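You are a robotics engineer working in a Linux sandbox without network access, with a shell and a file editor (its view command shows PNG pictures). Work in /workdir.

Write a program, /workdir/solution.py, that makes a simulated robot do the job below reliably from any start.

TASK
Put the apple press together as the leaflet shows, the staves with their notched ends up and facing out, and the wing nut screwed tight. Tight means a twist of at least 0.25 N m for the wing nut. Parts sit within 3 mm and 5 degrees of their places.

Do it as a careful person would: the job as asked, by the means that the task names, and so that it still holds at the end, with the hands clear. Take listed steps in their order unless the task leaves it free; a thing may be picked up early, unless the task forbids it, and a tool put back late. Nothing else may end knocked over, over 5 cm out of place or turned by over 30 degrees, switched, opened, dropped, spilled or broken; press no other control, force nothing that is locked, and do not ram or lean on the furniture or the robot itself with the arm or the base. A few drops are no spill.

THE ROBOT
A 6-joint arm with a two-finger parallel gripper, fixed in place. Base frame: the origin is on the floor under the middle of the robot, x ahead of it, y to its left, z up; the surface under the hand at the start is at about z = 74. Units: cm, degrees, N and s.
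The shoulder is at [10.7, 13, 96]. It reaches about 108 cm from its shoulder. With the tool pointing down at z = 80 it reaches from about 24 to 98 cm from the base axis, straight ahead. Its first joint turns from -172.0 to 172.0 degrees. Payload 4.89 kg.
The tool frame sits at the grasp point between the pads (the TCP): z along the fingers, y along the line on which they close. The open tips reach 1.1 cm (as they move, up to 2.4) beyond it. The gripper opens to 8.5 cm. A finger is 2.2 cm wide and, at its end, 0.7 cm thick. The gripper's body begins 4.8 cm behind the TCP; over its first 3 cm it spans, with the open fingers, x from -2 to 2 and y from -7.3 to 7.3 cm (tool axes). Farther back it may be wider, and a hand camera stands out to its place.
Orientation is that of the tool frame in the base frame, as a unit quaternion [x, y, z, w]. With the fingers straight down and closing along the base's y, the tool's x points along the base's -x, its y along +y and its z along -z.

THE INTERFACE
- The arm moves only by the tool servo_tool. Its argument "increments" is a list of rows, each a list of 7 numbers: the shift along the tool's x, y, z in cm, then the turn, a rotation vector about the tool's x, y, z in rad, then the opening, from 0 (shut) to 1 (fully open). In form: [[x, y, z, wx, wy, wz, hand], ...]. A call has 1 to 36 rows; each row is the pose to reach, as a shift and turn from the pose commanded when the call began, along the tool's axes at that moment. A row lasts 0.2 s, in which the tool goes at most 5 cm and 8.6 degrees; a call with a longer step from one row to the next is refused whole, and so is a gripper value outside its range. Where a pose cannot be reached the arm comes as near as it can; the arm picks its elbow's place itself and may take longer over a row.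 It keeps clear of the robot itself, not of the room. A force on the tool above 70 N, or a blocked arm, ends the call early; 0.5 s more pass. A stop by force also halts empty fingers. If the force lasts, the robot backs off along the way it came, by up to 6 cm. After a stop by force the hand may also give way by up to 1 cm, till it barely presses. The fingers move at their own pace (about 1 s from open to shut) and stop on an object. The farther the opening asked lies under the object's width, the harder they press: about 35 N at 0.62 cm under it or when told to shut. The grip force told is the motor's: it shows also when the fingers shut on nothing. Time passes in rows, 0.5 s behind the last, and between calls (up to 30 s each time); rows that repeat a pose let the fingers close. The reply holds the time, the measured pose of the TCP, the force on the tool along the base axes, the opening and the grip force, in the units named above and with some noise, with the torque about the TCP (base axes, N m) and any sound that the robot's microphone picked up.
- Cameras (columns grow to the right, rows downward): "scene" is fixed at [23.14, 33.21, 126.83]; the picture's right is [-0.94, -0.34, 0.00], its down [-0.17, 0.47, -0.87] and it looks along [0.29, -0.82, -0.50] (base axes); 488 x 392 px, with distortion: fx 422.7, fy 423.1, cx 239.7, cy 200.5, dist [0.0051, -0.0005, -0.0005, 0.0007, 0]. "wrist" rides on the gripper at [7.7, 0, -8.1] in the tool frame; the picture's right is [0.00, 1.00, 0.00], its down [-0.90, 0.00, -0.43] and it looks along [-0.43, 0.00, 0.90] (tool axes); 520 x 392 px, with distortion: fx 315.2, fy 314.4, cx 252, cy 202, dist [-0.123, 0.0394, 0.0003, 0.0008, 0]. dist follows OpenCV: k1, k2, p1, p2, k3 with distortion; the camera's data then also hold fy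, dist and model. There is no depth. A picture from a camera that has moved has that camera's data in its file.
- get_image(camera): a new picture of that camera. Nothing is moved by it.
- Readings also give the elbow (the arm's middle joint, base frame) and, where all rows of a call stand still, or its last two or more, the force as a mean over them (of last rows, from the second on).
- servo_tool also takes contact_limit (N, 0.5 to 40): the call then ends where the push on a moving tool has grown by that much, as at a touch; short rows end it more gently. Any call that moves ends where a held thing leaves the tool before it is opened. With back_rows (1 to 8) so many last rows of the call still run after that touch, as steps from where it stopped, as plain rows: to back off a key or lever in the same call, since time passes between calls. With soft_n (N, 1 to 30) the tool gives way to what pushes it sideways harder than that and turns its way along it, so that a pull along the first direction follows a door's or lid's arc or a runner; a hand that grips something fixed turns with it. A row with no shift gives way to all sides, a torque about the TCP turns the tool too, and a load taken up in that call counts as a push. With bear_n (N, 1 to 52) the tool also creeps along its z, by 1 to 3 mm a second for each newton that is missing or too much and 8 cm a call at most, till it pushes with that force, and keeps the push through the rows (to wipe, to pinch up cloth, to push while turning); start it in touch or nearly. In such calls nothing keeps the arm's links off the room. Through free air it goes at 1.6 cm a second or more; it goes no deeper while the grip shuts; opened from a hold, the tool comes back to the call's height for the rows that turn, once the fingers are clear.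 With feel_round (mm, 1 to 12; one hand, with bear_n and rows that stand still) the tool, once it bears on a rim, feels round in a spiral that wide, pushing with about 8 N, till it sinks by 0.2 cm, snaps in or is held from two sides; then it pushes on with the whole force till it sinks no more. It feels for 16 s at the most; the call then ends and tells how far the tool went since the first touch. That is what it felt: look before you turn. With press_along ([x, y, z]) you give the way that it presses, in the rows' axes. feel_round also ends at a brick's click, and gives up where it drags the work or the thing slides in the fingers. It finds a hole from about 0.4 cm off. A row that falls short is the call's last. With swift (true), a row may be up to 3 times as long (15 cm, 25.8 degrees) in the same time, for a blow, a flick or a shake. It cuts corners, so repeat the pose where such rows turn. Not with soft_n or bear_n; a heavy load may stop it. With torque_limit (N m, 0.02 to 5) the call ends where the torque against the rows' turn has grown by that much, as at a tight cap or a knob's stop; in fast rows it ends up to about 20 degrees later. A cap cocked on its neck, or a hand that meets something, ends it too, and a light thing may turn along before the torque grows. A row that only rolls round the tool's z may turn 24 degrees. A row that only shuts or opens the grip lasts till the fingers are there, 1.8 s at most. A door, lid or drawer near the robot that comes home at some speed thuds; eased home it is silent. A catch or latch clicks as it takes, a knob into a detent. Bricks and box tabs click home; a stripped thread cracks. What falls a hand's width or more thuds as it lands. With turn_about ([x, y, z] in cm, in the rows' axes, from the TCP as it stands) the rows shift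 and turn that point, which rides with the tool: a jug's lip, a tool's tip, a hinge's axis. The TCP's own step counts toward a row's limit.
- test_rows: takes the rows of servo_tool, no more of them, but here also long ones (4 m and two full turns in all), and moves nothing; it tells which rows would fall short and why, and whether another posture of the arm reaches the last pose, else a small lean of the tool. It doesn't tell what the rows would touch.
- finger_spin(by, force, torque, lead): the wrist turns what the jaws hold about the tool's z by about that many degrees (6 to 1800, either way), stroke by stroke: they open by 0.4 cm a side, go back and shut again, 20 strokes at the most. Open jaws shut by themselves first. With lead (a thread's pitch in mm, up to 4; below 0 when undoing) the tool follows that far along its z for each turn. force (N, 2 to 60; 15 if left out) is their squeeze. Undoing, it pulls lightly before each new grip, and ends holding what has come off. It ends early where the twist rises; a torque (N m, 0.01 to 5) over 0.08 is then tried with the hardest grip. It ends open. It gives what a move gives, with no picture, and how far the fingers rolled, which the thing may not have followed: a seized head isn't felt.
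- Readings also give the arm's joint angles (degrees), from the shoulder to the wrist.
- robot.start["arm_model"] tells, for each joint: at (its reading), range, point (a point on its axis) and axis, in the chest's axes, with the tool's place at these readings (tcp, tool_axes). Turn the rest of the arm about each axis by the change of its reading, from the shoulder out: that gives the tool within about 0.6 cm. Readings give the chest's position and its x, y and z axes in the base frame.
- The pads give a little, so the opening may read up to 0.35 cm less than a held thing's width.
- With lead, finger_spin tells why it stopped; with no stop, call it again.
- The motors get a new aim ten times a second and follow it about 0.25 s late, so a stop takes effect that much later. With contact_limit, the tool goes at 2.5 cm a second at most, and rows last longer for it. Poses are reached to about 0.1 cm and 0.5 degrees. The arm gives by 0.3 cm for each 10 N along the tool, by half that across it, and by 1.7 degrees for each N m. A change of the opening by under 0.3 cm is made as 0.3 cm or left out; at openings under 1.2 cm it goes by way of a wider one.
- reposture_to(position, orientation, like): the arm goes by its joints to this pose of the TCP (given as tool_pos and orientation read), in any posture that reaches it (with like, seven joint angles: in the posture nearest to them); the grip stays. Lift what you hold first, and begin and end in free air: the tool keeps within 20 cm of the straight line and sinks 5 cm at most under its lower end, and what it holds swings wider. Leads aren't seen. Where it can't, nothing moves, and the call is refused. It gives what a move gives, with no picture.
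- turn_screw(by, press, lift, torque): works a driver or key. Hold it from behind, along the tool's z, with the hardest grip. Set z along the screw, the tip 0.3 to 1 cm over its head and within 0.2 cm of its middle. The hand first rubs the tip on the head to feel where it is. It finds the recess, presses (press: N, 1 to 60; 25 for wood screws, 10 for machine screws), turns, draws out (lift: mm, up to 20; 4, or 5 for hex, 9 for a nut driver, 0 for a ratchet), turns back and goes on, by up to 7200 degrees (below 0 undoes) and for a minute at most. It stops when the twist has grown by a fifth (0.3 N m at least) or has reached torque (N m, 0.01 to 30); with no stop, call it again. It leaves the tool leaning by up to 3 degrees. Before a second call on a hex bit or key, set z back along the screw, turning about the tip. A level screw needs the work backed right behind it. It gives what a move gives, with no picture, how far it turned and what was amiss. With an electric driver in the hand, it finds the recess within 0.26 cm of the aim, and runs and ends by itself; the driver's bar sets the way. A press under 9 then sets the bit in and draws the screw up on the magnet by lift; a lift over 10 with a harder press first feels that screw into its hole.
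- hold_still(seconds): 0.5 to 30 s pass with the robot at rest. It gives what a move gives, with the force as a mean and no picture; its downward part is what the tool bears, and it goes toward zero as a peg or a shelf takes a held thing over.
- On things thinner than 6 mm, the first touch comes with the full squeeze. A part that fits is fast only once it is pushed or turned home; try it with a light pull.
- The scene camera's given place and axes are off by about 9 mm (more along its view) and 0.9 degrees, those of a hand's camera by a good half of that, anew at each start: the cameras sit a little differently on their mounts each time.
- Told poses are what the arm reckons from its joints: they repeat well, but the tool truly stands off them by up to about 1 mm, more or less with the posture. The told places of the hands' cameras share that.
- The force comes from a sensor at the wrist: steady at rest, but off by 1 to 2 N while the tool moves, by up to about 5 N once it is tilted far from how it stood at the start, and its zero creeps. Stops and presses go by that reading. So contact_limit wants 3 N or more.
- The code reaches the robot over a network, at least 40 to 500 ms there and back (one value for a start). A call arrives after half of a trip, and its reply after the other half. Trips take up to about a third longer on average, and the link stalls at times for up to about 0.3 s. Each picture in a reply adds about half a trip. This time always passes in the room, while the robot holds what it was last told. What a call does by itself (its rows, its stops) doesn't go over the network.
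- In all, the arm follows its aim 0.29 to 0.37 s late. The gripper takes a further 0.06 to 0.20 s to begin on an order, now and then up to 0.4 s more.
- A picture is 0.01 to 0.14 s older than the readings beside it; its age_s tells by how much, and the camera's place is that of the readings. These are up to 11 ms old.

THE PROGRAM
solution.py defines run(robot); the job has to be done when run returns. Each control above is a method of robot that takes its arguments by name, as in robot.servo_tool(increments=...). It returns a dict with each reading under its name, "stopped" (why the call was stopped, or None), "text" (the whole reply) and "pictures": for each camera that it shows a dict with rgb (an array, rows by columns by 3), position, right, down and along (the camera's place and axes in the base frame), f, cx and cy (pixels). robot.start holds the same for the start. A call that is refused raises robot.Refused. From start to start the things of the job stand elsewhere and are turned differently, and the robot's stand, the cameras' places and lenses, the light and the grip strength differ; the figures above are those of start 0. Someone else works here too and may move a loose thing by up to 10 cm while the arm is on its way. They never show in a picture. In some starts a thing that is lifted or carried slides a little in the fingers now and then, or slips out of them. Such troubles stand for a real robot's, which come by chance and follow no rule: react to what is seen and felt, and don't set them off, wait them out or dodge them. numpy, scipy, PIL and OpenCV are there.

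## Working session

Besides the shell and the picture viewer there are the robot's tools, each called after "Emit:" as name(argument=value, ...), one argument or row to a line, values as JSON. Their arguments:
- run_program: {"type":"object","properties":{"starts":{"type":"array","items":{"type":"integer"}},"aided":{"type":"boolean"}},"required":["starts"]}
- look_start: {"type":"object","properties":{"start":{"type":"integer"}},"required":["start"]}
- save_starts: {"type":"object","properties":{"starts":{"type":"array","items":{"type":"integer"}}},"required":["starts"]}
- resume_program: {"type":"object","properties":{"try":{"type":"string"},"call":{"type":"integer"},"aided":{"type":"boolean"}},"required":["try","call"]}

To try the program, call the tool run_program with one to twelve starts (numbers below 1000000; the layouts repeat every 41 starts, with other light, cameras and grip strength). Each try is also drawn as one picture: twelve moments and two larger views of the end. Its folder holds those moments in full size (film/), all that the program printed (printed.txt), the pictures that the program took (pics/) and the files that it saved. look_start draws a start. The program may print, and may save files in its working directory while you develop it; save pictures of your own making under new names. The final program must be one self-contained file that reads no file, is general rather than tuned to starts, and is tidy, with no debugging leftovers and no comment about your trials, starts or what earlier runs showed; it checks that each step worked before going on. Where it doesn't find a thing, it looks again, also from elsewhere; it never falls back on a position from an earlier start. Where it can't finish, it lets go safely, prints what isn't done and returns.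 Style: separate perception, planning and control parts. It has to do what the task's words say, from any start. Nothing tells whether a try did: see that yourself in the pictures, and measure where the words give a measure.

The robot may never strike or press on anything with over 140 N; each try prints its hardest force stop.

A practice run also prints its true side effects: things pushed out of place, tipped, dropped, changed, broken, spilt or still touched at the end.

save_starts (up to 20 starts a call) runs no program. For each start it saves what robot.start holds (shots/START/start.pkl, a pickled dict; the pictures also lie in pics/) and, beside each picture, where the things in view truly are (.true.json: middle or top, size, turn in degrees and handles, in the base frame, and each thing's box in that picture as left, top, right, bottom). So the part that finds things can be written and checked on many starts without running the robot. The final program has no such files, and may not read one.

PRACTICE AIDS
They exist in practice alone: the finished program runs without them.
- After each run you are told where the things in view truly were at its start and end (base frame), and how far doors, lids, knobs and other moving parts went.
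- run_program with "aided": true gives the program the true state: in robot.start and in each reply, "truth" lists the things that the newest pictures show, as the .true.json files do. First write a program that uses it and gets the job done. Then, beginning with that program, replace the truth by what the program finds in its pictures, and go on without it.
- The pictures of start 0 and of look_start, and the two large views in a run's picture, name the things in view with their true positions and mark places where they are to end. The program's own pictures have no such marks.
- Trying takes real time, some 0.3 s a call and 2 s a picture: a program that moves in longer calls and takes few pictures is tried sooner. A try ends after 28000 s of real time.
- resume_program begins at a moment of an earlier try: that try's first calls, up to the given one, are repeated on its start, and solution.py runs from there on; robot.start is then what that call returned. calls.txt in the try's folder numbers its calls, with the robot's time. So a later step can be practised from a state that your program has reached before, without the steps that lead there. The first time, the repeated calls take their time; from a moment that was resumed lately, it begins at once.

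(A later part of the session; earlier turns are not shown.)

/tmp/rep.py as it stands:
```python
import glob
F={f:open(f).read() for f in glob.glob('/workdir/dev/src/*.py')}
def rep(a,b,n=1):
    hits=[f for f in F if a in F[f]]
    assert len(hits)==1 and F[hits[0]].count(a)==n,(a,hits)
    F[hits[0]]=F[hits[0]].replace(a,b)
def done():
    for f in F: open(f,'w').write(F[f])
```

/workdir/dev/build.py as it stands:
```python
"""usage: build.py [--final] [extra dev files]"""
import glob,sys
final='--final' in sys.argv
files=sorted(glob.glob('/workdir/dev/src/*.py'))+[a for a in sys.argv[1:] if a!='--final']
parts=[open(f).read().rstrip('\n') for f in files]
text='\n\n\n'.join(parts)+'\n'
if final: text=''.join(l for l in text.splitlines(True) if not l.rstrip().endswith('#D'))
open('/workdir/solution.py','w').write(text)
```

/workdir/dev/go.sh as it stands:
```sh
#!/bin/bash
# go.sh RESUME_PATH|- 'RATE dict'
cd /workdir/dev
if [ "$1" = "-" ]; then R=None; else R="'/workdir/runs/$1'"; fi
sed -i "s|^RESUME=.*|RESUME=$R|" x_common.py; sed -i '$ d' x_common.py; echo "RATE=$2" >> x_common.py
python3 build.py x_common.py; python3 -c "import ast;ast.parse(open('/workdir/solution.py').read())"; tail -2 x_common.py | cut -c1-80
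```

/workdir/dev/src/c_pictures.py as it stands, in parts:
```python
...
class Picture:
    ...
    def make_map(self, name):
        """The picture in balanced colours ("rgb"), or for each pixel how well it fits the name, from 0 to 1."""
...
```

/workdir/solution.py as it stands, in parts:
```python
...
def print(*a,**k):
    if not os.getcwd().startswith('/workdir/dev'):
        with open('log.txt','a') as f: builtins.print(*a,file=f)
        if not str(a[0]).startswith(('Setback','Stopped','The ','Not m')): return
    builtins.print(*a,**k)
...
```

```bash
cd /workdir/dev; ./go.sh - '{}'; awk 'length>120 && !/#D$/' src/*.py
```

```text
    if rng.random()<RATE.get(a.load.shape.name,RATE['*']): FUSE[:]=int(rng.integ
RATE={}
```

Emit:
run_program(
  starts=[57,71,76,65,84,72,67,79,78,73,66,80],
  aided=true,
)

```text
start 57: the simulator could not run this start; take another

start 71: the simulator could not run this start; take another

start 76: the simulator could not run this start; take another

start 65: the simulator could not run this start; take another

start 84: the simulator could not run this start; take another

start 72: the simulator could not run this start; take another

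start 67: the simulator could not run this start; take another

start 79: the simulator could not run this start; take another

start 78: the simulator could not run this start; take another

start 73: the simulator could not run this start; take another

start 66: the simulator could not run this start; take another

start 80: the simulator could not run this start; take another
```

```bash
cd /workdir; ls -la solution.py; python3 -c "import runpy; d=runpy.run_path('solution.py'); print(d['run'])"; ls runs | tail -14; ls runs/046_start57 2>/dev/null | head; df -h /workdir /tmp | cat; free -m; du -sh runs; ps aux --sort=-%cpu | head -5
```

```text
-rw-r--r-- 1 agent agent 120550 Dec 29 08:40 solution.py
<function run at 0x7fb2bdb242c0>
044_start62
045_start57
046_start57
046_start65
046_start66
046_start67
046_start71
046_start72
046_start73
046_start76
046_start78
046_start79
046_start80
046_start84
0097_base.jpg
0097_held.jpg
0117_left.jpg
held_0097_1.pkl
log.txt
pics
printed.txt
solution.py
state_37.pkl
state_61.pkl
Filesystem      Size  Used Avail Use% Mounted on
/dev/vda        252G  6.0G   76G   8% /
/dev/vda        252G  6.0G   76G   8% /
               total        used        free      shared  buff/cache   available
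Mem:            3984         395        3463          13         357        3588
Swap:              0           0           0
4.6G	runs
USER       PID %CPU %MEM    VSZ   RSS TTY      STAT START   TIME COMMAND
root        51  2.4  0.0      0     0 ?        S    01:09  12:38 [kswapd0]
root         1  0.5  0.3  65756 13600 ?        S<Ll 01:09   2:59 /process_api --firecracker-init --addr 0.0.0.0:2024 --max-ws-buffer-size 32768 --block-local-connections --log-vsock-port 5002 --control-vsock-port 5001 --listen-vsock-port 2024 --tcp-readiness-only --auth-required
root       356  0.2  0.0      0     0 ?        I<   01:09   1:30 [kworker/1:1H-kblockd]
```

```bash
cd /workdir/runs; for d in 046_* 044_start58 044_start57 044_start51; do echo "== $d $(ls $d/pics | wc -l) $(stat -c %y $d/solution.py | cut -c12-19) $(stat -c %y $d/log.txt | cut -c12-19) $(stat -c %y $d/printed.txt | cut -c12-19)"; tail -1 $d/log.txt | cut -c1-150; tail -3 $d/printed.txt | cut -c1-200; done; dmesg 2>/dev/null | tail -20; uptime
```

```text
== 046_start57 36 08:40:29 09:55:10 08:40:29
stave [62.17 53.11 79.5 ] cost 0.5 True lean 40
== 046_start65 46 08:40:29 09:55:16 08:40:29
stave [13.12 62.   79.5 ] cost 0.5 True lean 40
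== 046_start66 34 08:40:29 09:54:58 08:40:29
stave [-2.27 37.76 79.5 ] cost 0.5 True lean 40
== 046_start67 28 08:40:47 09:55:09 08:40:48
strainer [ 70.56 -57.96  75.15] cost 2.0 True lean 38
== 046_start71 30 08:40:48 09:54:57 08:40:49
  confirm 1.00 [ 0.05  0.09  0.    0.   -0.    0.04]
== 046_start72 28 08:40:49 09:55:18 08:40:49
strainer [ 62.45 -48.54  75.15] cost 2.0 True lean 38
== 046_start73 34 08:40:29 09:54:58 08:40:29
    support base 0.90 of 409
== 046_start76 28 08:41:15 09:55:17 08:41:17
strainer [84.62  8.65 75.15] cost 2.0 True lean 38
== 046_start78 28 08:41:17 09:55:20 08:41:17
strainer [76.7  50.96 75.15] cost 2.0 True lean 38
== 046_start79 28 08:41:17 09:55:26 08:41:17
strainer [86.08 19.88 75.15] cost 2.0 True lean 38
== 046_start80 28 08:40:48 09:55:23 08:40:48
strainer [  8.   -83.31  75.15] cost 2.0 True lean 38
== 046_start84 28 08:41:17 08:42:28 08:41:17
base 0.93
== 044_start58 28 07:25:16 07:26:21 07:25:16
base 0.93
== 044_start57 470 07:24:45 08:16:20 08:16:20
Not mounted: wing nut.
    raise Setback(f"the {shape.name} could not be mounted")
<run_path>.Setback: the wing nut could not be mounted
Not mounted: wing nut.
== 044_start51 182 07:24:11 08:02:53 08:02:53
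The press is put together and its wing nut is tight.
Setback: the strainer is not where it was
The press is put together and its wing nut is tight.
 09:55:54 up  8:46,  0 users,  load average: 11.56, 21.53, 23.27
```

```bash
cd /workdir/dev; cat src/c_pictures.py
```

```text
# =============================================================================
# Perception: pictures, colours and the fitting of shapes to edges
# =============================================================================

# Hue is (G - B) / (R - B) and saturation (R - B) / R, with the table taken as grey.
# Each colour: the ranges of hue and of saturation that belong to it.
COLOURS = {
    "red": ((-0.15, 0.18), (0.30, 1.10)),
    "walnut": ((0.325, 0.44), (0.30, 0.64)),
    "oak": ((0.385, 0.535), (0.45, 0.90)),
    "beech": ((0.44, 0.60), (0.36, 0.68)),
    "pine": ((0.555, 0.70), (0.24, 0.52)),
    "brass": ((0.53, 1.10), (0.20, 1.10)),
    "floor": ((0.20, 0.335), (0.40, 0.80)),
}


def step(values, edge, width):
    return np.clip((values - edge) / width + 0.5, 0, 1)


def sample(image, pixels):
    """The image's values at pixel positions (any leading shape), interpolated."""
    where = np.ascontiguousarray(pixels.reshape(-1, 2), np.float32)
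    padded = np.zeros((-(-len(where) // 1024) * 1024 or 1024, 2), np.float32)
    padded[:len(where)] = where
    values = cv2.remap(image, padded.reshape(-1, 1024, 2), None, cv2.INTER_LINEAR, borderMode=cv2.BORDER_REPLICATE)
    return values.reshape(-1, *image.shape[2:])[:len(where)].reshape(*pixels.shape[:-1], *image.shape[2:])


def dark_spots(image):
    """Where the image has small round dark spots."""
    logarithm, found = np.log(image + 0.1), 0
    for size in (0.8, 2.0, 3.5):
        smooth = cv2.GaussianBlur(logarithm, (0, 0), size)
        xx, yy, xy = (cv2.Sobel(smooth, -1, a, b) / 4 for a, b in ((2, 0), (0, 2), (1, 1)))
        found = np.maximum(found, (size ** 2 + 1) * ((xx + yy) / 2 - 1.5 * np.hypot((xx - yy) / 2, xy)))
    return step(found, 0.04, 0.04)


class Eye:
    """What is known of the hand's camera: where it sits and what it takes for grey."""

    def __init__(self):
        self.mount = CAMERA_MOUNT.copy()
        self.grey = None

    def balance(self, images):
        pixels = np.concatenate([image[:240:3, ::3].reshape(-1, 3) for image in images]).astype(float) + 1
        pixels = pixels[(pixels.min(1) > 0.72 * pixels.max(1)) & (pixels.max(1) > 70) & (pixels.max(1) < 245)]
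        tint = np.log(pixels / pixels[:, 1:2])
        middle = np.median(tint, 0)
        for reach in (0.06, 0.04, 0.03, 0.03):
            middle = np.median(tint[np.abs(tint - middle).max(1) < reach], 0)
        self.grey = np.exp(middle)


class Picture:
    """A picture of the hand's camera, with the pose of the tool when it was taken and what it held."""

    def __init__(self, data, eye, opening, load=None):
        self.eye, self.opening, self.load, self.raw = eye, opening, load, np.asarray(data["rgb"])
        axes = np.array([data["right"], data["down"], data["along"]], float).T
        self.tool = frame(Rotation.from_matrix(axes).as_matrix(), data["position"]) @ inverse(CAMERA_MOUNT)
        self.focal = np.array([data["f"], data.get("fy", data["f"])], float)
        self.centre = np.array([data["cx"], data["cy"]], float)
        self.distortion = np.array(data.get("dist", np.zeros(5)), float)
        self.size = np.array(self.raw.shape[1::-1])
        self.maps = {}

    @property
    def camera(self):
        return self.tool @ self.eye.mount

    def lens(self, points):
        """Pixels of points given in the camera's axes; far off for those out of view."""
        depth = np.maximum(points[..., 2], 1e-3)
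        x, y = np.clip(points[..., 0] / depth, -1.6, 1.6), np.clip(points[..., 1] / depth, -1.6, 1.6)
        k1, k2, p1, p2, k3 = self.distortion
        r = x * x + y * y
        bulge = 1 + r * (k1 + r * (k2 + r * k3))
        u = x * bulge + 2 * p1 * x * y + p2 * (r + 2 * x * x)
        v = y * bulge + p1 * (r + 2 * y * y) + 2 * p2 * x * y
        return np.stack([u, v], -1) * self.focal + self.centre

    def project(self, points):
        return self.lens(carry(inverse(self.camera), points))

    def within(self, pixels, margin=2):
        return ((pixels > margin) & (pixels < self.size - 1 - margin)).all(-1)

    def shows(self, pixels):
        """Whether pixels lie in the picture, clear of the fingers and their load."""
        return self.within(pixels) & (sample(self.map("hand"), pixels) < 0.5)

    def paint(self, shape, pose, mask=None):
        """The mask of a shape whose pose is given in the base frame."""
        mask = np.zeros(self.size[::-1], np.float32) if mask is None else mask
        view = inverse(self.camera) @ pose
        for solid in shape.solids:
            points = carry(view, np.r_[solid.corners, spread(solid.starts, solid.ends, 1.5)[0]])
            points = points[points[:, 2] > 1]
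            if len(points) > 2:
                hull = cv2.convexHull(np.round(self.lens(points) * 8).astype(np.int32))
                cv2.fillConvexPoly(mask, hull, 1.0, shift=3)
        return mask

    def map(self, name):
        if name not in self.maps:
            self.maps[name] = self.make_map(name).astype(np.float32)
        return self.maps[name]

    def make_map(self, name):
        """The picture in balanced colours ("rgb"), or for each pixel how well it fits the name, from 0 to 1."""
        if name in ("fingers", "hand"):
            mask = self.paint(make_hand(round(min(self.opening, WIDEST), 1)), self.tool)
            if name == "hand" and self.load:
                self.paint(self.load.shape, self.tool @ self.load.pose, mask)
            return cv2.dilate(mask, np.ones((9, 9), np.uint8))
        if name == "rgb":
            rgb = self.raw / self.eye.grey
            level = rgb[:250:2, ::2].reshape(-1, 3)
            level = level[(np.ptp(level, axis=1) < 0.07 * level[:, 1]) & (level[:, 1] > 55), 1]
            return rgb / (np.median(level) if len(level) > 500 else 125.0)
        red, green, blue = cv2.split(cv2.GaussianBlur(self.map("rgb"), (0, 0), 0.7))
        saturation = (red - blue) / (red + 0.02)
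        grey = 1 - step(np.abs(saturation), 0.2, 0.1)
        if name == "iron":
            ground = cv2.blur(cv2.morphologyEx(green, cv2.MORPH_CLOSE, np.ones((35, 35), np.uint8)), (15, 15))
            return grey * (1 - step(green / ground.clip(0.6, 1.1), 0.70, 0.2))
        if name == "steel":
            return grey * cv2.dilate(dark_spots(green), np.ones((5, 5), np.uint8))
        if name == "table":
            return (1 - step(np.abs(saturation), 0.06, 0.03)) * step(green, 0.55, 0.1)
        if name == "paper":
            return step(saturation, 0.055, 0.03) * (1 - step(saturation, 0.2, 0.04)) * step(green, 1.05, 0.15)
        if name == "empty":
            return np.maximum(self.map("table"), cv2.erode(self.map("floor"), np.ones((3, 3), np.uint8)))
        (hue_low, hue_high), (low, high) = COLOURS[name]
        hue = (green - blue) / np.maximum(red - blue, 0.02)
        glare = step(self.raw[..., :2].min(2), 238.0, 12) * (name == "brass")
        return np.maximum(glare, step(hue, hue_low, 0.04) * (1 - step(hue, hue_high, 0.04))
                          * step(saturation, low, 0.08) * (1 - step(saturation, high, 0.08)) * step(red, 0.13, 0.06))


LONG_EDGE = 8  # the errors along one straight edge go together, so it is worth only so many points


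class Edges:
    """The edges of a thing in one picture: where its shape puts them, and where they are seen."""

    def __init__(self, picture, thing, reach, others=(), held=False):
        self.picture, self.thing, self.held = picture, thing, held
        view = self.view()
        eye = inverse(view)[:3, 3]
        spacing = 3.0 * np.linalg.norm(eye - thing.shape.middle) / picture.focal[0]
        points, tangent, outward, kind = thing.shape.edges(eye, spacing)
        pixels = picture.lens(carry(view, points))
        along = picture.lens(carry(view, points + 0.01 * unit(tangent))) - pixels
        keep = picture.within(pixels, 4) & (np.linalg.norm(along, axis=1) > 1e-3)
        along = along / np.maximum(np.linalg.norm(along, axis=1, keepdims=True), 1e-9)
        normal = along[:, ::-1] * [1, -1]
        out = picture.lens(carry(view, points + 0.01 * unit(outward))) - pixels
        normal *= np.where((normal * out).sum(1) < 0, -1, 1)[:, None]
        if not held:
            keep &= picture.shows(pixels)
        elif thing.shape is not PAD_MARKS:
            keep &= (sample(picture.map("fingers"), pixels) < 0.5) | (kind == CREASE)
        world = picture.camera @ view
        for other in others:
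            if other is not thing and keep.any():
                relative = inverse(other.pose) @ world
                keep[keep] = ~other.shape.hides(carry(relative, eye), carry(relative, points[keep]), 0.05)
        self.points, self.normal, self.kind = points[keep], normal[keep], kind[keep, None]
        self.worth = np.minimum(1, LONG_EDGE * spacing / np.linalg.norm(tangent[keep], axis=1))
        self.seen, self.weight = self.search(pixels[keep], along[keep], reach)

    def view(self):
        """The thing's pose in the camera's axes; a held thing's pose is in the tool's frame."""
        camera = self.picture.eye.mount if self.held else self.picture.camera
        return inverse(camera) @ self.thing.pose

    def search(self, pixels, along, reach):
        """Looks across each expected edge for a change of colour of the right kind."""
        if not len(pixels):
            return pixels, np.zeros(0)
        offsets = np.arange(-reach - 2, reach + 2.01, 0.5)
        lines = pixels[:, None] + offsets[:, None] * self.normal[:, None]
        picture, colour = self.picture, self.thing.shape.colour
        rgb = sum(sample(picture.map("rgb"), lines + side * along[:, None]) for side in (-0.7, 0.7)) / 2
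        slope = (rgb[:, 2:] - rgb[:, :-2])[:, 3:-3]
        strength = np.linalg.norm(slope, axis=2)
        score = np.where(self.kind == CREASE, strength, np.maximum(-slope @ [0.7, 0.5, 0.3], 0))
        if (self.kind == OUTLINE).any():
            belongs = sample(picture.map(colour), lines)
            leaves = np.clip(belongs[:, :-8] - belongs[:, 8:], 0, 1)
            outline = strength * leaves
            if colour == "iron":
                outline = np.maximum(outline, slope.mean(2))
            if colour == "brass" and self.held:
                outline = strength
            score = np.where(self.kind == OUTLINE, outline, score)
        strength = np.where(self.kind == SHADE, score, strength)
        peak = np.zeros(score.shape, bool)
        peak[:, 1:-1] = (strength[:, 1:-1] >= strength[:, :-2]) & (strength[:, 1:-1] > strength[:, 2:])
        offsets = offsets[4:-4]
        rank = np.sqrt(score) * peak * np.exp(-0.5 * (offsets / (0.8 * reach)) ** 2)
        best = np.clip(rank.argmax(1), 1, len(offsets) - 2)
        rows = np.arange(len(best))
        before, at, after = (strength[rows, best + k] for k in (-1, 0, 1))
        finer = np.clip(0.5 * (before - after) / np.minimum(before - 2 * at + after, -1e-6), -0.5, 0.5)
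        weight = step(score[rows, best] * peak[rows, best], 0.06, 0.06)
        return pixels + (offsets[best] + 0.5 * finer)[:, None] * self.normal, weight

    def misfit(self):
        return ((self.picture.lens(carry(self.view(), self.points)) - self.seen) * self.normal).sum(1)

    def slopes(self):
        """How the misfit changes with a twist of the thing and with one of the camera."""
        view = self.view()
        inside = carry(view, self.points)
        at = self.picture.lens(inside)
        slope = np.stack([((self.picture.lens(inside + 1e-3 * axis) - at) * self.normal).sum(1) / 1e-3
                          for axis in np.eye(3)], 1)
        local = slope @ view[:3, :3]
        return np.c_[local, np.cross(self.points, local)], -np.c_[slope, np.cross(inside, slope)]

    def agreement(self, tolerance=1.0):
        """The number of edge points that are seen where the shape puts them, and of all.

        Of a held thing the long edges count for less, for they look the same when it slides.
        """
        worth = self.worth if self.held else np.ones(len(self.points))
        return ((np.abs(self.misfit()) < tolerance) * self.weight) @ worth, worth.sum()


# How far a pose may be off in a fit: along three axes, and about them in radians.
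STANDING = np.array([3.0, 3.0, 0.003, 0.0005, 0.0005, 0.5])
UNMOVED = np.array([0.15, 0.15, 0.003, 0.0005, 0.0005, 0.02])
ANY_WAY = np.array([2.0, 2.0, 2.0, 0.3, 0.3, 0.3])
MOUNT_PLAY = np.array([0.5, 0.5, 0.5, 0.012, 0.012, 0.012])
EDGE_NOISE = 1.0


def fit(thing, pictures, play=STANDING, reaches=(8, 4, 2.5, 2), others=(), held=False, pivot=None, calibrate=False):
    """Moves the thing until its edges lie on those in the pictures.

    play is how far it may be off along and about the axes that its pose is given in (turning
    about pivot); with calibrate the camera's mount is found as well.  Returns the share of its
    edges that is then seen in place.
    """
    eye, prior = pictures[0].eye, thing.pose.copy()
    axes = np.kron(np.eye(4), prior[:3, :3])
    axes[6:, 6:] = np.eye(6)
    axes[:3, 3:6] = prior[:3, :3] @ np.cross(thing.shape.middle if pivot is None else pivot, np.eye(3))
    firmness = axes.T @ np.diag(1 / np.r_[play, MOUNT_PLAY if calibrate else np.full(6, 1e-6)] ** 2) @ axes
    for reach in reaches:
        found = [Edges(picture, thing, reach, others, held) for picture in pictures]
        found = [edges for edges in found if len(edges.points)]
        marks = [Edges(picture, Thing(PAD_MARKS, np.eye(4)), reach, held=True) for picture in pictures[:3 * calibrate]]
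        for scale in (0.5 * reach, 0.35 * reach, 0.25 * reach):
            off = np.r_[to_twist(inverse(prior) @ thing.pose), to_twist(inverse(CAMERA_MOUNT) @ eye.mount) * calibrate]
            normal, right = firmness, firmness @ off
            for edges in found + marks:
                misfit, slopes = edges.misfit(), np.hstack(edges.slopes())
                slopes[:, :6] *= edges.thing is thing
                weight = edges.weight * edges.worth / (1 + (misfit / scale) ** 2) ** 2 / EDGE_NOISE ** 2
                normal = normal + slopes.T @ (slopes * weight[:, None])
                right = right + slopes.T @ (misfit * weight)
            change = -np.linalg.solve(normal, right)
            thing.pose = thing.pose @ from_twist(change[:6])
            if calibrate:
                eye.mount = eye.mount @ from_twist(change[6:])
    good, total = np.sum([edges.agreement() for edges in found] + [(0, 0)], axis=0)
    return good / max(total, 25)
```

```bash
cd /workdir/dev; cat src/d_find.py; cat data.py
```

```text
# =============================================================================
# Perception: finding things on the table
# =============================================================================

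AREA = np.array([(-25.0, -125.0), (130.0, 125.0)])
ROBOT_FOOT = 60.0
LAYERS = np.array([0.4, 1.1, 1.9, 3.2, 5.0, 7.0, 8.8, 10.3])


def aim_of(camera):
    """The point just over the table at which a fixed camera looks."""
    eye, along = np.array(camera["position"]), np.array(camera["along"])
    return eye + along * (TABLE + 6 - eye[2]) / along[2]


def resting(shape, tilt=np.eye(4)):
    """The shape, tilted so, on the table with its middle over the origin."""
    middle, lowest = carry(tilt, shape.middle), carry(tilt, shape.corners)[:, 2].min()
    return shift(-middle[0], -middle[1], TABLE - lowest) @ tilt


class Volume:
    """A grid over a stretch of the table, and where each of its points lies in some pictures."""

    def __init__(self, pictures, low, high, layers=LAYERS, cell=0.5):
        self.low, self.cell, self.layers = np.array(low, float), cell, layers
        self.points = grid(*(np.arange(a, b, cell) for a, b in zip(low, high)), [TABLE])[:, :, 0].astype(np.float32)
        self.views, self.made = [], {}
        for picture in pictures:
            rough = self.points[::8, ::8]
            inside = np.any([picture.within(picture.project(rough + z * UP), -60) for z in layers[[0, -1]]], 0)
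            if inside.any():
                window = tuple(slice(max(8 * index.min() - 8, 0), 8 * index.max() + 8) for index in np.nonzero(inside))
                pixels = np.array([picture.project(self.points[window] + z * UP) for z in layers], np.float32)
                self.views.append((picture, (slice(None), *window), pixels, picture.shows(pixels)))
        self.count = self.votes(lambda picture: np.ones(picture.size[::-1], np.float32))

    def votes(self, map_of):
        """At each point, the sum over the pictures of a map's value."""
        total = np.zeros((len(self.layers), *self.points.shape[:2]), np.float32)
        for picture, window, pixels, shown in self.views:
            total[window] += sample(map_of(picture), pixels) * shown
        return total

    def evidence(self, colour):
        """Near 1 where all pictures show the colour; below zero where they show the bare table."""
        if colour not in self.made:
            votes = self.votes(lambda picture: picture.map(colour))
            if colour != "steel":
                votes -= self.votes(lambda picture: picture.map("empty") * (1 - picture.map(colour)))
            self.made[colour] = votes / (self.count + 0.3)
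        return self.made[colour]

    def candidates(self, shape, rest, headings, count):
        """The likeliest poses of a shape that lies on the table as rest says."""
        evidence = self.evidence(shape.colour)
        span = np.arange(-1, 1.001, 1 / np.ceil((shape.radius + 2) / self.cell))
        span *= self.cell / (span[1] - span[0])
        scores = np.zeros((len(headings), *evidence.shape[1:]), np.float32)
        for score, heading in zip(scores, headings):
            around = carry(inverse(turn("z", heading) @ rest), grid(span, span, TABLE + self.layers))
            distance = shape.distance(around)
            inside = (distance < 0.15) & (distance > -3.0)
            shell = (distance > 0.8) & (distance < 2.0) & inside.any((0, 1))
            for k in np.nonzero(inside.any((0, 1)))[0]:
                score += cv2.filter2D(evidence[k], -1, np.float32(inside[..., k] / inside.sum()))
                score -= cv2.filter2D(evidence[k].clip(0), -1, np.float32(0.7 * shell[..., k] / shell.sum()))
        best, found = scores.max(0), []
        peaks = np.argwhere((best == ndimage.maximum_filter(best, 5)) & (best > 0.08))
        for i, j in peaks[np.argsort(-best[tuple(peaks.T)])][:count]:
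            found.append(flat(*self.points[i, j, :2], headings[scores[:, i, j].argmax()], 0) @ rest)
        return found


def belied(thing, pictures, others, least):
    """Whether the pictures should show the thing well, but have less than a share of its edges in place."""
    good, total = np.sum([Edges(picture, thing, 3, others).agreement(2) for picture in pictures] + [(0, 0)], axis=0)
    log("    support %s %.2f of %d" % (thing.shape.name, good / max(total, 1), total))  #D
    return total > 50 and good < least * total


def in_view(thing, pictures):
    return [picture for picture in pictures if picture.within(picture.project(thing.middle), -40)]


def spun(pose, shape, degrees):
    """The pose turned about the upright through the shape's middle."""
    middle = shift(*carry(pose, shape.middle))
    return middle @ turn("z", degrees) @ inverse(middle) @ pose


def turned_about_middle(shape, axis, degrees):
    return shift(*shape.middle) @ turn(axis, degrees) @ shift(*-shape.middle)


def best_fit(shape, poses, pictures, others=(), reaches=(5, 3, 2), play=STANDING):
    """Fits the shape from each pose; returns the best thing, and the share of its edges that is seen."""
    fits = []
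    for pose in poses:
        thing = Thing(shape, pose)
        showing = in_view(thing, pictures)
        fits.append((thing, fit(thing, showing, play, reaches, others) if showing else 0))
    return max(fits, key=lambda found: found[1], default=(None, 0))


def room_at(points, things):
    """The distance of each point from the nearest of the things; below zero inside one."""
    distances = [thing.shape.distance(carry(inverse(thing.pose), points)) for thing in things]
    return np.min(distances, 0) if things else np.full(points.shape[:-1], 99.0)


def overlaps(thing, others):
    inner = (thing.shape.corners + thing.shape.middle) / 2
    return room_at(carry(thing.pose, np.r_[inner, thing.shape.middle[None]]), others).min() < -0.1


Look = namedtuple("Look", "headings spins reaches")
ROUND, TWOFOLD, ALL_WAYS = (0,), range(0, 180, 10), range(0, 360, 10)
LOOKS = {
    LEAFLET: Look(range(0, 360, 6), (0, 180), (25, 15, 8, 4, 2)),
    HOLDER: Look(TWOFOLD, (0,), (8, 5, 3, 2)),
    FOLLOWER: Look(ROUND, (0,), (6, 3, 2)),
    BLOCK: Look(TWOFOLD, (0,), (6, 3, 2)),
    HOOP: Look(TWOFOLD, (0, -7, 7, -14, 14), (6, 4, 3, 2)),
    STRAINER: Look(ROUND, (0, 11, 22, 33), (5, 3, 2)),
    COLLAR: Look(ROUND, (0,), (6, 3, 2)),
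    NUT: Look(ALL_WAYS, (0, 180), (6, 3, 2)),
    STAVE: Look(TWOFOLD, (0, -20, 20, 180, 160, 200), (6, 4, 3, 2)),
}


def usual_rest(shape):
    return resting(shape, turn("x", 90 * (shape is NUT)))


def find(shape, volume, pictures, others, number=1, least=0.4):
    """Finds up to a number of things of one shape, at rest on the table, that are not among the others."""
    look, found, kept = LOOKS[shape], [], []
    for pose in volume.candidates(shape, usual_rest(shape), look.headings, 2 * number + 3):
        if not overlaps(Thing(shape, pose), others):
            poses = [spun(pose, shape, degrees) for degrees in look.spins]
            found.append(best_fit(shape, poses, pictures, others, look.reaches))
    for thing, share in sorted(found, key=lambda pair: -pair[1]):
        if share > least and len(kept) < number and not overlaps(thing, [*others, *kept]):
            kept.append(thing)
    return kept


def promise(picture, shape, others):
    """A map: 1 where the shape's colour shows and no known thing explains it, below 0 where the shape can't be."""
    explained, covered = picture.map("hand").copy(), picture.map("hand").copy()
    for thing in others:
        mask = picture.paint(thing.shape, thing.pose)
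        alike = thing.shape.colour in (shape.colour, "paper")
        covered = np.maximum(covered, mask)
        explained = np.maximum(explained, mask if alike else mask * (picture.map(thing.shape.colour) > 0.3))
    colour = picture.map(shape.colour)
    if shape.colour == "steel":
        colour = cv2.morphologyEx(colour, cv2.MORPH_CLOSE, np.ones((13, 13), np.uint8))
    else:
        colour = np.where(cv2.dilate(explained, np.ones((5, 5), np.uint8)) > 0, np.minimum(colour, 0), colour)
    possible = np.max([picture.map(shape.colour), colour, covered], 0)
    away = cv2.distanceTransform(np.uint8(possible < 0.5), cv2.DIST_L2, 3)
    return cv2.blur(colour, (3, 3)) - np.minimum(away / 4, 2)


OTHER_RESTS = {
    STAVE: [turn("y", 90), turn("y", -90), turn("x", 90), turn("x", -90), turn("x", 180)],
    STRAINER: [turn("x", 180)],
    FOLLOWER: [FOLLOWER_ON_SIDE],
    BLOCK: [turn("x", 90), turn("y", 90)],
    NUT: [np.eye(4), turn("x", -90)],
}


def rests_near(thing):
    """The poses in which a thing would be at rest on the table, about where it is and pointing as it does."""
    poses = []
    for rest in [usual_rest(thing.shape), *(resting(thing.shape, tilt) for tilt in OTHER_RESTS.get(thing.shape, ()))]:
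        axis = turn("y", -90 * (abs(rest[2, 2]) < 0.7))
        heading = heading_of(thing.pose @ axis) - heading_of(rest @ axis)
        poses += [flat(*thing.middle[:2], heading + half, 0) @ rest for half in (0, 180)]
    return poses


class Hunt:
    """The search for one thing about a point, however it may lie."""

    def __init__(self, shape, pictures, others, point, clutter=()):
        self.shape, self.pictures, self.others, self.area = shape, pictures, others, (point[:2] - 32, point[:2] + 32)
        self.maps = {picture: promise(picture, shape, others) for picture in pictures}
        skin = np.concatenate([solid.skin(0.8) for solid in shape.solids])
        self.skin = np.random.default_rng(0).permutation(skin)[:80]
        self.volume = Volume(pictures, *self.area, np.arange(0.4, 24, 0.8), 0.8)
        self.cells = self.volume.points + self.volume.layers[:, None, None, None] * UP
        self.room = room_at(self.cells, [*others, *clutter])

    def worth(self, points):
        """How well sets of points cover the promise of the pictures and keep out of other things."""
        index = (points - self.cells[0, 0, 0])[..., [2, 0, 1]].reshape(-1, 3).T / self.volume.cell
        room = ndimage.map_coordinates(self.room, index, order=1, mode="nearest").reshape(points.shape[:-1])
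        worth = 4 * room.clip(-1, 0)
        for picture, values in self.maps.items():
            pixels = picture.project(points)
            worth += sample(values, pixels) * picture.within(pixels) / len(self.maps)
        return worth.mean(-1)

    def swarm(self):
        """Poses of any tilt that have much worth, found by trial from the cells where the promise is greatest."""
        random, skin = np.random.default_rng(0), self.skin - self.shape.middle
        votes = self.volume.votes(self.maps.get) * (self.room > 0.2)
        seeds = self.cells[votes > max(1.2, 0.6 * votes.max())]
        if not len(seeds):
            return []

        def rated(turns, middles):
            points = skin @ turns.swapaxes(-1, -2) + middles[..., None, :]
            lift = np.clip(TABLE - points[..., 2].min(-1), 0, None)[..., None] * UP
            return self.worth(points + lift[..., None, :]), turns, middles + lift

        turns = Rotation.from_quat(random.normal(size=(8000, 4))).as_matrix()
        anchors = np.einsum("ijk,ik->ij", turns, random.choice(skin, len(turns)))
        worth, turns, middles = rated(turns, random.choice(seeds, len(turns)) - anchors)
        best = np.argsort(-worth)[:40]
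        turns, middles = turns[best], middles[best]
        for size in np.geomspace(1.0, 0.1, 24):
            steps = size * random.normal(size=(40, 24, 6)) * (np.arange(24) > 0)[:, None]
            nudges = Rotation.from_rotvec(0.3 * steps[..., 3:].reshape(-1, 3)).as_matrix().reshape(40, 24, 3, 3)
            tried = rated(nudges @ turns[:, None], middles[:, None] + 0.7 * steps[..., :3])
            worth, turns, middles = (values[np.arange(40), tried[0].argmax(1)] for values in tried)
        poses = []
        for k in np.argsort(-worth):
            pose = frame(turns[k], middles[k]) @ shift(*-self.shape.middle)
            if not any(gap(pose, other)[0] < 1.5 and gap(pose, other)[1] < 25 for other in poses):
                poses.append(pose)
        return poses[:5]

    def fits(self, poses, play):
        """The fits from these poses that the pictures bear out and that rest on something, with their marks."""
        found = []
        for pose in poses:
            thing, share = best_fit(self.shape, [pose], self.pictures, self.others, (6, 4, 3, 2), play)
            points = carry(thing.pose, 0.9 * self.skin + 0.1 * self.shape.middle)
            worth, room = self.worth(points), np.minimum(room_at(points, self.others), points[:, 2] - TABLE)
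            if share > 0.4 and worth > 0.08 and -0.7 < room.min() < 0.9:
                thing.note = "%.2f %.2f %.2f" % (share, worth, room.min())  #D
                thing.play = play
                found.append((share + 0.2 * worth + 0.03 * thing.pose[2, 2] + 0.05 * (play is STANDING), thing))
        return sorted(found, key=lambda pair: -pair[0])

    def result(self, guesses=()):
        """The thing, or None if it is not there."""
        shape, look = self.shape, LOOKS[self.shape]
        usual = Volume(self.pictures, *self.area).candidates(shape, usual_rest(shape), look.headings, 12)
        usual = [pose for pose in usual if not overlaps(Thing(shape, pose), self.others)][:2]
        usual = [spun(pose, shape, degrees) for pose in usual for degrees in look.spins]
        tilted = [*guesses, *self.swarm()]
        flips = [turned_about_middle(shape, axis, angle) for axis, angle in zip("xxyz", (0, 180, 180, 180))]
        nudges = [turned_about_middle(shape, axis, angle) for axis in "xyz" for angle in (-30, -12, 12, 30)]
        free = self.fits(usual + [pose @ flip for pose in tilted for flip in flips], ANY_WAY)
        leads = [thing for _, thing in free[:1]] + [Thing(shape, pose) for pose in tilted[:2]]
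        lying = self.fits(usual + [pose for lead in leads for pose in rests_near(lead)], STANDING)
        for changes in (nudges, flips, nudges):
            if free and not (lying and lying[0][0] > 1.0):
                free += self.fits([free[0][1].pose @ change for change in changes], ANY_WAY)
                free.sort(key=lambda pair: -pair[0])
        thing = max(lying + free, key=lambda pair: pair[0], default=(0, None))[1]
        if thing:  #D
            log("  hunt %s %.2f" % (shape.name, max(m for m, _ in lying + free)), thing.middle, "down", thing.pose[2, :3], "free" * (thing.play is ANY_WAY), thing.note)  #D
        if thing and (thing.play is ANY_WAY or lean_of(thing.pose @ inverse(usual_rest(shape))) > 5):
            thing.askew = self.pictures
        return thing


FAST = np.array([0.08, 0.06, 0.08, 0.01, 0.01, 0.01])
SLACK = np.array([0.3, 0.06, 0.3, 0.01, 0.08, 0.01])


class Load(Thing):
    """A part between the fingers; its pose is in the tool's frame."""

    def __init__(self, shape, pose, width):
        super().__init__(shape, pose)
        self.width = width

    def turn_round(self, picture, others):
        """Turns a stave that is held by its head round, if that is what the picture shows; returns whether it is."""
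        other = self.pose @ shift(STAVE_HEAD) @ turn("z", 180) @ shift(-STAVE_HEAD)
        shares = [fit(Thing(STAVE, pose), [picture], FAST, (3, 2), others, held=True) for pose in (self.pose, other)]
        if shares[1] > max(shares[0] + 0.1, 0.35):
            self.pose = other
        return self.pose is other

    def follow(self, picture, others, doubt=1.0):
        """Follows the part if it has slid down or swung between the pads; returns the share of it that is seen.

        The fit is less exact than the pose known from the grasp, so a change has to be clear, by the doubt.
        """
        down = -picture.tool[2, :3] * [1, 0, 1]

        def sight(depth, angle, play, reaches):
            seen = Thing(self.shape, shift(*depth * down) @ turn("y", angle) @ self.pose)
            return fit(seen, [picture], play, reaches, others, held=True, pivot=inverse(self.pose)[:3, 3]), seen

        options = [(sight(0, 0, FAST, (3, 2))[0], self.pose)]
        for depth in np.arange(0.2, 1.7, 0.2):
            share, seen = sight(depth, 0, FAST, (4, 2))
            options.append((share - 0.05 * doubt, shift(*((seen.middle - self.middle) @ down) * down) @ self.pose))
        for depth, angle in itertools.product((0, 0.5), (0, -5, 5, -12, 12)):
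            share, seen = sight(depth, angle, SLACK, (6, 3, 2))
            options.append((share - 0.15 * doubt, seen.pose))
        share, pose = max(options, key=lambda option: option[0])
        log("  held %.2f %.2f %.2f" % (options[0][0], max(o[0] for o in options[1:9]), max(o[0] for o in options[9:])), loc(self.pose, pose))  #D
        self.pose = pose
        overlay("%04d_held" % picture.time, picture, [], [self], others)  #D
        return share


def table_in(pictures):
    """The upright prism over the table's top."""
    volume = Volume(pictures, *AREA, layers=np.ones(1), cell=2.0)
    bare = volume.votes(lambda picture: cv2.blur(picture.map("table"), (5, 5)))[0] > 0.6
    patches = ndimage.label(ndimage.binary_opening(bare, np.ones((3, 3))))[0]
    top = volume.points[patches == np.bincount(patches[patches > 0], minlength=2).argmax()]
    return Solid(np.r_[top - 50 * UP, top + 50 * UP])


class Clutter:
    """Whatever else stands on the table or behind it: the space that no picture shows as empty or as a known thing."""

    def __init__(self, pictures, known, table):
        self.cell, heights = 2.0, np.arange(1.0, 40, 2.0)
        volume = Volume(pictures, *AREA, layers=heights, cell=self.cell)

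        def unexplained(picture):
            mask = picture.map("empty").copy()
            for thing in known:
                picture.paint(thing.shape, thing.pose, mask)
            return 1 - cv2.dilate(cv2.blur(mask, (3, 3)), np.ones((7, 7), np.uint8))

        empty = volume.votes(lambda picture: cv2.blur(picture.map("empty"), (7, 7))) > 0.8
        foot = (volume.votes(unexplained)[0] > 0.6) & ~empty[0]
        reach = np.linalg.norm(volume.points[..., :2], axis=2, keepdims=True).clip(1)
        nearer = volume.points * (1 - 12 * np.array([1, 1, 0]) / reach)
        foot &= (np.minimum(table.distance(volume.points), table.distance(nearer)) < -1) & (reach[..., 0] > ROBOT_FOOT)
        filled = ndimage.binary_opening(foot, np.ones((2, 2))) & ~np.logical_or.accumulate(empty, 0)
        filled[0, 0, 0] = True
        self.field = (ndimage.distance_transform_edt(~filled) - 1) * self.cell
        self.origin = np.array([TABLE + heights[0], *AREA[0]])

    def distance(self, points):
        index = (points[..., [2, 0, 1]] - self.origin) / self.cell
        above = np.maximum(index[..., 0] - len(self.field) + 1, 0) * self.cell
        found = ndimage.map_coordinates(self.field, index.reshape(-1, 3).T, order=1, mode="nearest")
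        return found.reshape(above.shape) + above
import sys,glob,pickle,json,numpy as np,cv2
sys.path.insert(0,'/workdir/dev')
from show import pics,sheet,crop
def src(*names):
    g={}
    for f in sorted(glob.glob('/workdir/dev/src/*.py')):
        if not names or f.split('/')[-1][0] in names: exec(compile(open(f).read(),f,'exec'),g)
    return g
def truth(start):
    T={}
    for o in json.load(open(f'/workdir/shots/{start%41}/pics/000_scene.true.json'))['things']: T.setdefault(o['name'],[]).append(o)
    return T
def survey(start):
    run=glob.glob(f'/workdir/runs/01[0-2]_start{start}')[-1]
    S=pickle.load(open(run+'/shots.pkl','rb')); P=pics(run)[1:]
    T=truth(start)
    for t,r in S:
        for o in r['truth']:
            if o['name'] not in T: T[o['name']]=[o]
    return [p for p,(t,r) in zip(P,S) if t=='survey'],[p for p,(t,r) in zip(P,S) if t=='calib'],T
STARTS=[3,5,12,14,15,21,24,28,32,33,37,39]
```

```bash
cd /workdir/dev; cat src/a_geometry.py
```

```text
"""Puts the apple press together as its leaflet shows.

The parts go on in the leaflet's order: strainer, eight staves, hoop, follower,
pressing block, collar, wing nut.  The file has five parts: geometry and the
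shapes of things, perception, planning, control, and the job itself.
Lengths are in cm; poses are 4 x 4 matrices in the robot's base frame.
"""
import functools
import itertools
from collections import namedtuple

import cv2
import numpy as np
from scipy import ndimage
from scipy.spatial import ConvexHull
from scipy.spatial.transform import Rotation

# =============================================================================
# Geometry
# =============================================================================

TABLE = 74.0
UP = np.array([0.0, 0.0, 1.0])


def unit(v):
    v = np.asarray(v, float)
    return v / np.linalg.norm(v, axis=-1, keepdims=True)


def frame(rotation=np.eye(3), origin=(0, 0, 0)):
    pose = np.eye(4)
    pose[:3, :3], pose[:3, 3] = rotation, origin
    return pose


def shift(x=0.0, y=0.0, z=0.0):
    return frame(origin=(x, y, z))


def turn(axis, degrees):
    return frame(Rotation.from_euler(axis, degrees, degrees=True).as_matrix())


def flat(x, y, heading=0.0, z=TABLE):
    """The pose of something that stands upright."""
    return shift(x, y, z) @ turn("z", heading)


def inverse(pose):
    return frame(pose[:3, :3].T, -pose[:3, :3].T @ pose[:3, 3])


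def carry(pose, points):
    return np.asarray(points, float) @ pose[:3, :3].T + pose[:3, 3]


def from_twist(twist):
    """A pose from a shift and a rotation vector."""
    return frame(Rotation.from_rotvec(twist[3:]).as_matrix(), twist[:3])


def to_twist(pose):
    return np.r_[pose[:3, 3], Rotation.from_matrix(pose[:3, :3]).as_rotvec()]


def between(a, b, share):
    return a @ from_twist(to_twist(inverse(a) @ b) * share)


def gap(a, b):
    """Distance and angle in degrees between two poses."""
    twist = to_twist(inverse(a) @ b)
    return np.linalg.norm(twist[:3]), np.degrees(np.linalg.norm(twist[3:]))


def raised(pose, height):
    return shift(z=height) @ pose


def heading_of(pose):
    return np.degrees(np.arctan2(pose[1, 0], pose[0, 0]))


def lean_of(pose):
    return np.degrees(np.arccos(np.clip(pose[2, 2], -1, 1)))


def wrap(degrees, period=360.0):
    return (degrees + period / 2) % period - period / 2


def circle(radius, z=0.0, count=48, centre=(0, 0)):
    a = np.arange(count) * 2 * np.pi / count
    return np.c_[centre[0] + radius * np.cos(a), centre[1] + radius * np.sin(a), np.full(count, z)]


def grid(*axes):
    return np.stack(np.meshgrid(*axes, indexing="ij"), -1)


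def spread(starts, ends, spacing):
    """Points along line segments, and the index of the segment of each."""
    counts = np.maximum(1, np.round(np.linalg.norm(ends - starts, axis=1) / spacing)).astype(int)
    index = np.repeat(np.arange(len(starts)), counts)
    share = (np.arange(len(index)) - np.repeat(np.cumsum(counts) - counts, counts) + 0.5) / counts[index]
    return starts[index] + (ends - starts)[index] * share[:, None], index


class Solid:
    """A convex body, given by its corners."""

    def __init__(self, points):
        points = np.asarray(points, float)
        hull = ConvexHull(points)
        self.corners = points[hull.vertices]
        self.planes = np.unique(hull.equations.round(6), axis=0)
        face, side = np.nonzero(hull.neighbors > np.arange(len(hull.neighbors))[:, None])
        normals = np.stack([hull.equations[face, :3], hull.equations[hull.neighbors[face, side], :3]], 1)
        real = (normals[:, 0] * normals[:, 1]).sum(1) < 0.9999
        self.normals = normals[real]
        self.starts = points[hull.simplices[face, (side + 1) % 3]][real]
        self.ends = points[hull.simplices[face, (side + 2) % 3]][real]

    def distance(self, points):
        """A lower bound of each point's distance; below zero inside."""
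        return (points @ self.planes[:, :3].T + self.planes[:, 3]).max(-1)

    def crossed(self, eye, points, grow=0.0, beyond=False):
        """Whether the sight line to each point (or on past it) meets the body."""
        offset = self.planes[:, :3] @ eye + self.planes[:, 3] - grow
        slope = (points - eye) @ self.planes[:, :3].T
        where = -offset / np.where(np.abs(slope) < 1e-9, 1e-9, slope)
        enter = np.where(slope < 0, where, 0).max(1)
        leave = np.where(slope >= 0, where, np.inf if beyond else 1).min(1, initial=1e9)
        return enter < np.minimum(leave, 1e9 if beyond else 1)

    def skin(self, spacing):
        """Points all over the surface."""
        points = [self.corners, spread(self.starts, self.ends, 0.7 * spacing)[0]]
        low, high = self.corners.min(0), self.corners.max(0)
        inner = grid(*(np.linspace(a, b, int((b - a) / spacing) + 2) for a, b in zip(low, high))).reshape(-1, 3)
        depth = inner @ self.planes[:, :3].T + self.planes[:, 3]
        near = (depth.max(1) < 1e-6) & (depth.max(1) > -0.7 * spacing)
        return np.concatenate(points + [(inner - depth.max(1)[:, None] * self.planes[depth.argmax(1), :3])[near]])

    def outline(self, eye):
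        """The edges of the silhouette, with the outward direction at each."""
        facing = np.einsum("ijk,ik->ij", self.normals, eye - self.starts) > 0
        rim = facing[:, 0] != facing[:, 1]
        return self.starts[rim], self.ends[rim], self.normals[rim].sum(1)


def box(x, y, z):
    return Solid(list(itertools.product(x, y, z)))


class Drum(Solid):
    """An upright cylinder; its bore counts for distances only."""

    def __init__(self, radius, low, high, bore=-np.inf):
        count = 48 if radius > 3 else 24
        super().__init__(np.r_[circle(radius, low, count), circle(radius, high, count)])
        self.sizes = radius, low, high, bore

    def distance(self, points):
        radius, low, high, bore = self.sizes
        r, z = np.hypot(points[..., 0], points[..., 1]), points[..., 2]
        return np.maximum(np.maximum(r - radius, bore - r), np.maximum(low - z, z - high))


OUTLINE, SHADE, CREASE = range(3)


def dark_patch(loop, dark_inside=True, face=1.0):
    """The edges of a level loop (anticlockwise) where a face meets something darker."""
    loop = np.asarray(loop, float)
    ends = np.roll(loop, -1, 0)
    inward = unit(np.cross(UP, ends - loop))
    return loop, ends, inward if dark_inside else -inward, np.tile(UP * face, (len(loop), 1)), np.full(len(loop), SHADE)


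def crease(start, end, face):
    """An edge between two faces, either of which may be the darker."""
    return [start], [end], [np.cross(face, np.subtract(end, start))], [face], [CREASE]


class Shape:
    """A thing's form: convex solids of one colour, and dark patches and creases on their faces.

    Where given, only the solids of outlined show as edges, and those of bulk take up its room.
    """

    def __init__(self, name, colour, solids, patches=(), outlined=None, bulk=None):
        self.name, self.colour, self.solids = name, colour, solids
        self.outlined = solids if outlined is None else outlined
        self.bulk = bulk or solids
        self.patches = [np.concatenate(column) for column in zip(*patches)]
        self.corners = np.concatenate([solid.corners for solid in self.bulk])
        self.middle = (self.corners.min(0) + self.corners.max(0)) / 2
        self.radius = np.linalg.norm(self.corners - self.middle, axis=1).max()

    def distance(self, points):
        return np.min([solid.distance(points) for solid in self.bulk], 0)

    def hides(self, eye, points, grow=0.0):
        hidden = np.zeros(len(points), bool)
        for solid in self.solids:
            hidden |= solid.crossed(eye, points, grow)
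        return hidden

    def edges(self, eye, spacing):
        """Points on the edges seen from eye: place, whole edge, outward way, and kind."""
        found = []
        for solid in self.outlined:
            starts, ends, outward = solid.outline(eye)
            points, index = spread(starts, ends, spacing)
            free = np.ones(len(points), bool)
            for other in self.solids:
                if other is not solid:
                    free &= ~other.crossed(eye, points + 0.06 * unit(outward[index]), beyond=True)
            index = index[free]
            found.append((points[free], (ends - starts)[index], outward[index], np.full(len(index), OUTLINE)))
        if self.patches:
            starts, ends, dark, face, kind = self.patches
            points, index = spread(starts, ends, spacing)
            free = (unit(eye - points) * face[index]).sum(1) > 0.25
            free &= ~self.hides(eye, points + 0.03 * face[index], -0.01)
            index = index[free]
            found.append((points[free], (ends - starts)[index], dark[index], kind[index]))
        return [np.concatenate(column) for column in zip(*found)]


class Thing:
    """A shape at a pose; one that lies askew keeps the pictures that fix its pose, and its play in a fit."""

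    def __init__(self, shape, pose):
        self.shape, self.pose, self.askew, self.play = shape, pose, [], None

    @property
    def middle(self):
        return carry(self.pose, self.shape.middle)
```

```bash
cd /workdir/dev; python3 - <<'E'
exec(open('/tmp/rep.py').read())
rep('''        self.size = np.array(self.raw.shape[1::-1])
        self.maps = {}
''','''        self.size = np.array(self.raw.shape[1::-1])
''')
rep('''    def map(self, name):
        if name not in self.maps:
            self.maps[name] = self.make_map(name).astype(np.float32)
        return self.maps[name]
''','''    @functools.lru_cache(64)
    def map(self, name):
        return self.make_map(name).astype(np.float32)
''')
done()
E
python3 t33.py 044_start51 1 | head -30
rm -f ../runs/0[0-3]*/held_*.pkl; du -sh ../runs
```

```text
imports now 43 peak 43 MB cpu 0.1
source now 84 peak 84 MB cpu 0.5
13 ['000', '005', '008', '012', '015', '019', '022', '026', '029', '032', '037', '040', '044']
leaflet 1 now 183 peak 191 MB cpu 4.7
base 0.93
stave holder 1 now 248 peak 258 MB cpu 6.7
follower 1 now 254 peak 258 MB cpu 7.1
block 1 now 264 peak 263 MB cpu 8.2
hoop 1 now 269 peak 268 MB cpu 21.3
strainer 1 now 269 peak 269 MB cpu 22.0
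collar 1 now 271 peak 271 MB cpu 22.4
wing nut 1 now 273 peak 294 MB cpu 24.1
stave 8 now 288 peak 294 MB cpu 31.2
survey now 288 peak 294 MB cpu 31.4
base [ 22.51 -79.86  83.95] -179.49
follower [-12.22 -90.45  78.55] -9.78
block [ 33.34 -56.55  75.17] 159.86
hoop [ -4.7  -57.97  74.86] 87.23
strainer [  3.56 -81.04  75.15] 6.62
collar [ 45.23 -60.9   74.59] 11.72
wing nut [ 62.86 -61.27  75.16] -58.69
stave [ 57.08 -86.78  79.5 ] -155.49
stave [ 56.16 -68.15  79.5 ] -112.73
stave [ 63.92 -79.89  79.5 ] -169.93
stave [ 35.54 -74.14  79.5 ] -177.65
stave [ 55.5  -55.19  79.5 ] -3.66
stave [ 44.45 -84.63  79.5 ] 11.12
stave [ 43.84 -53.74  79.5 ] -129.71
stave [ 49.86 -53.96  79.5 ] -7.08
leaflet [  20.93 -104.56   87.65] -101.35
4.3G	../runs
```

```bash
cd /workdir/dev; ./go.sh - '{}'
```

```text
    if rng.random()<RATE.get(a.load.shape.name,RATE['*']): FUSE[:]=int(rng.integ
RATE={}
```

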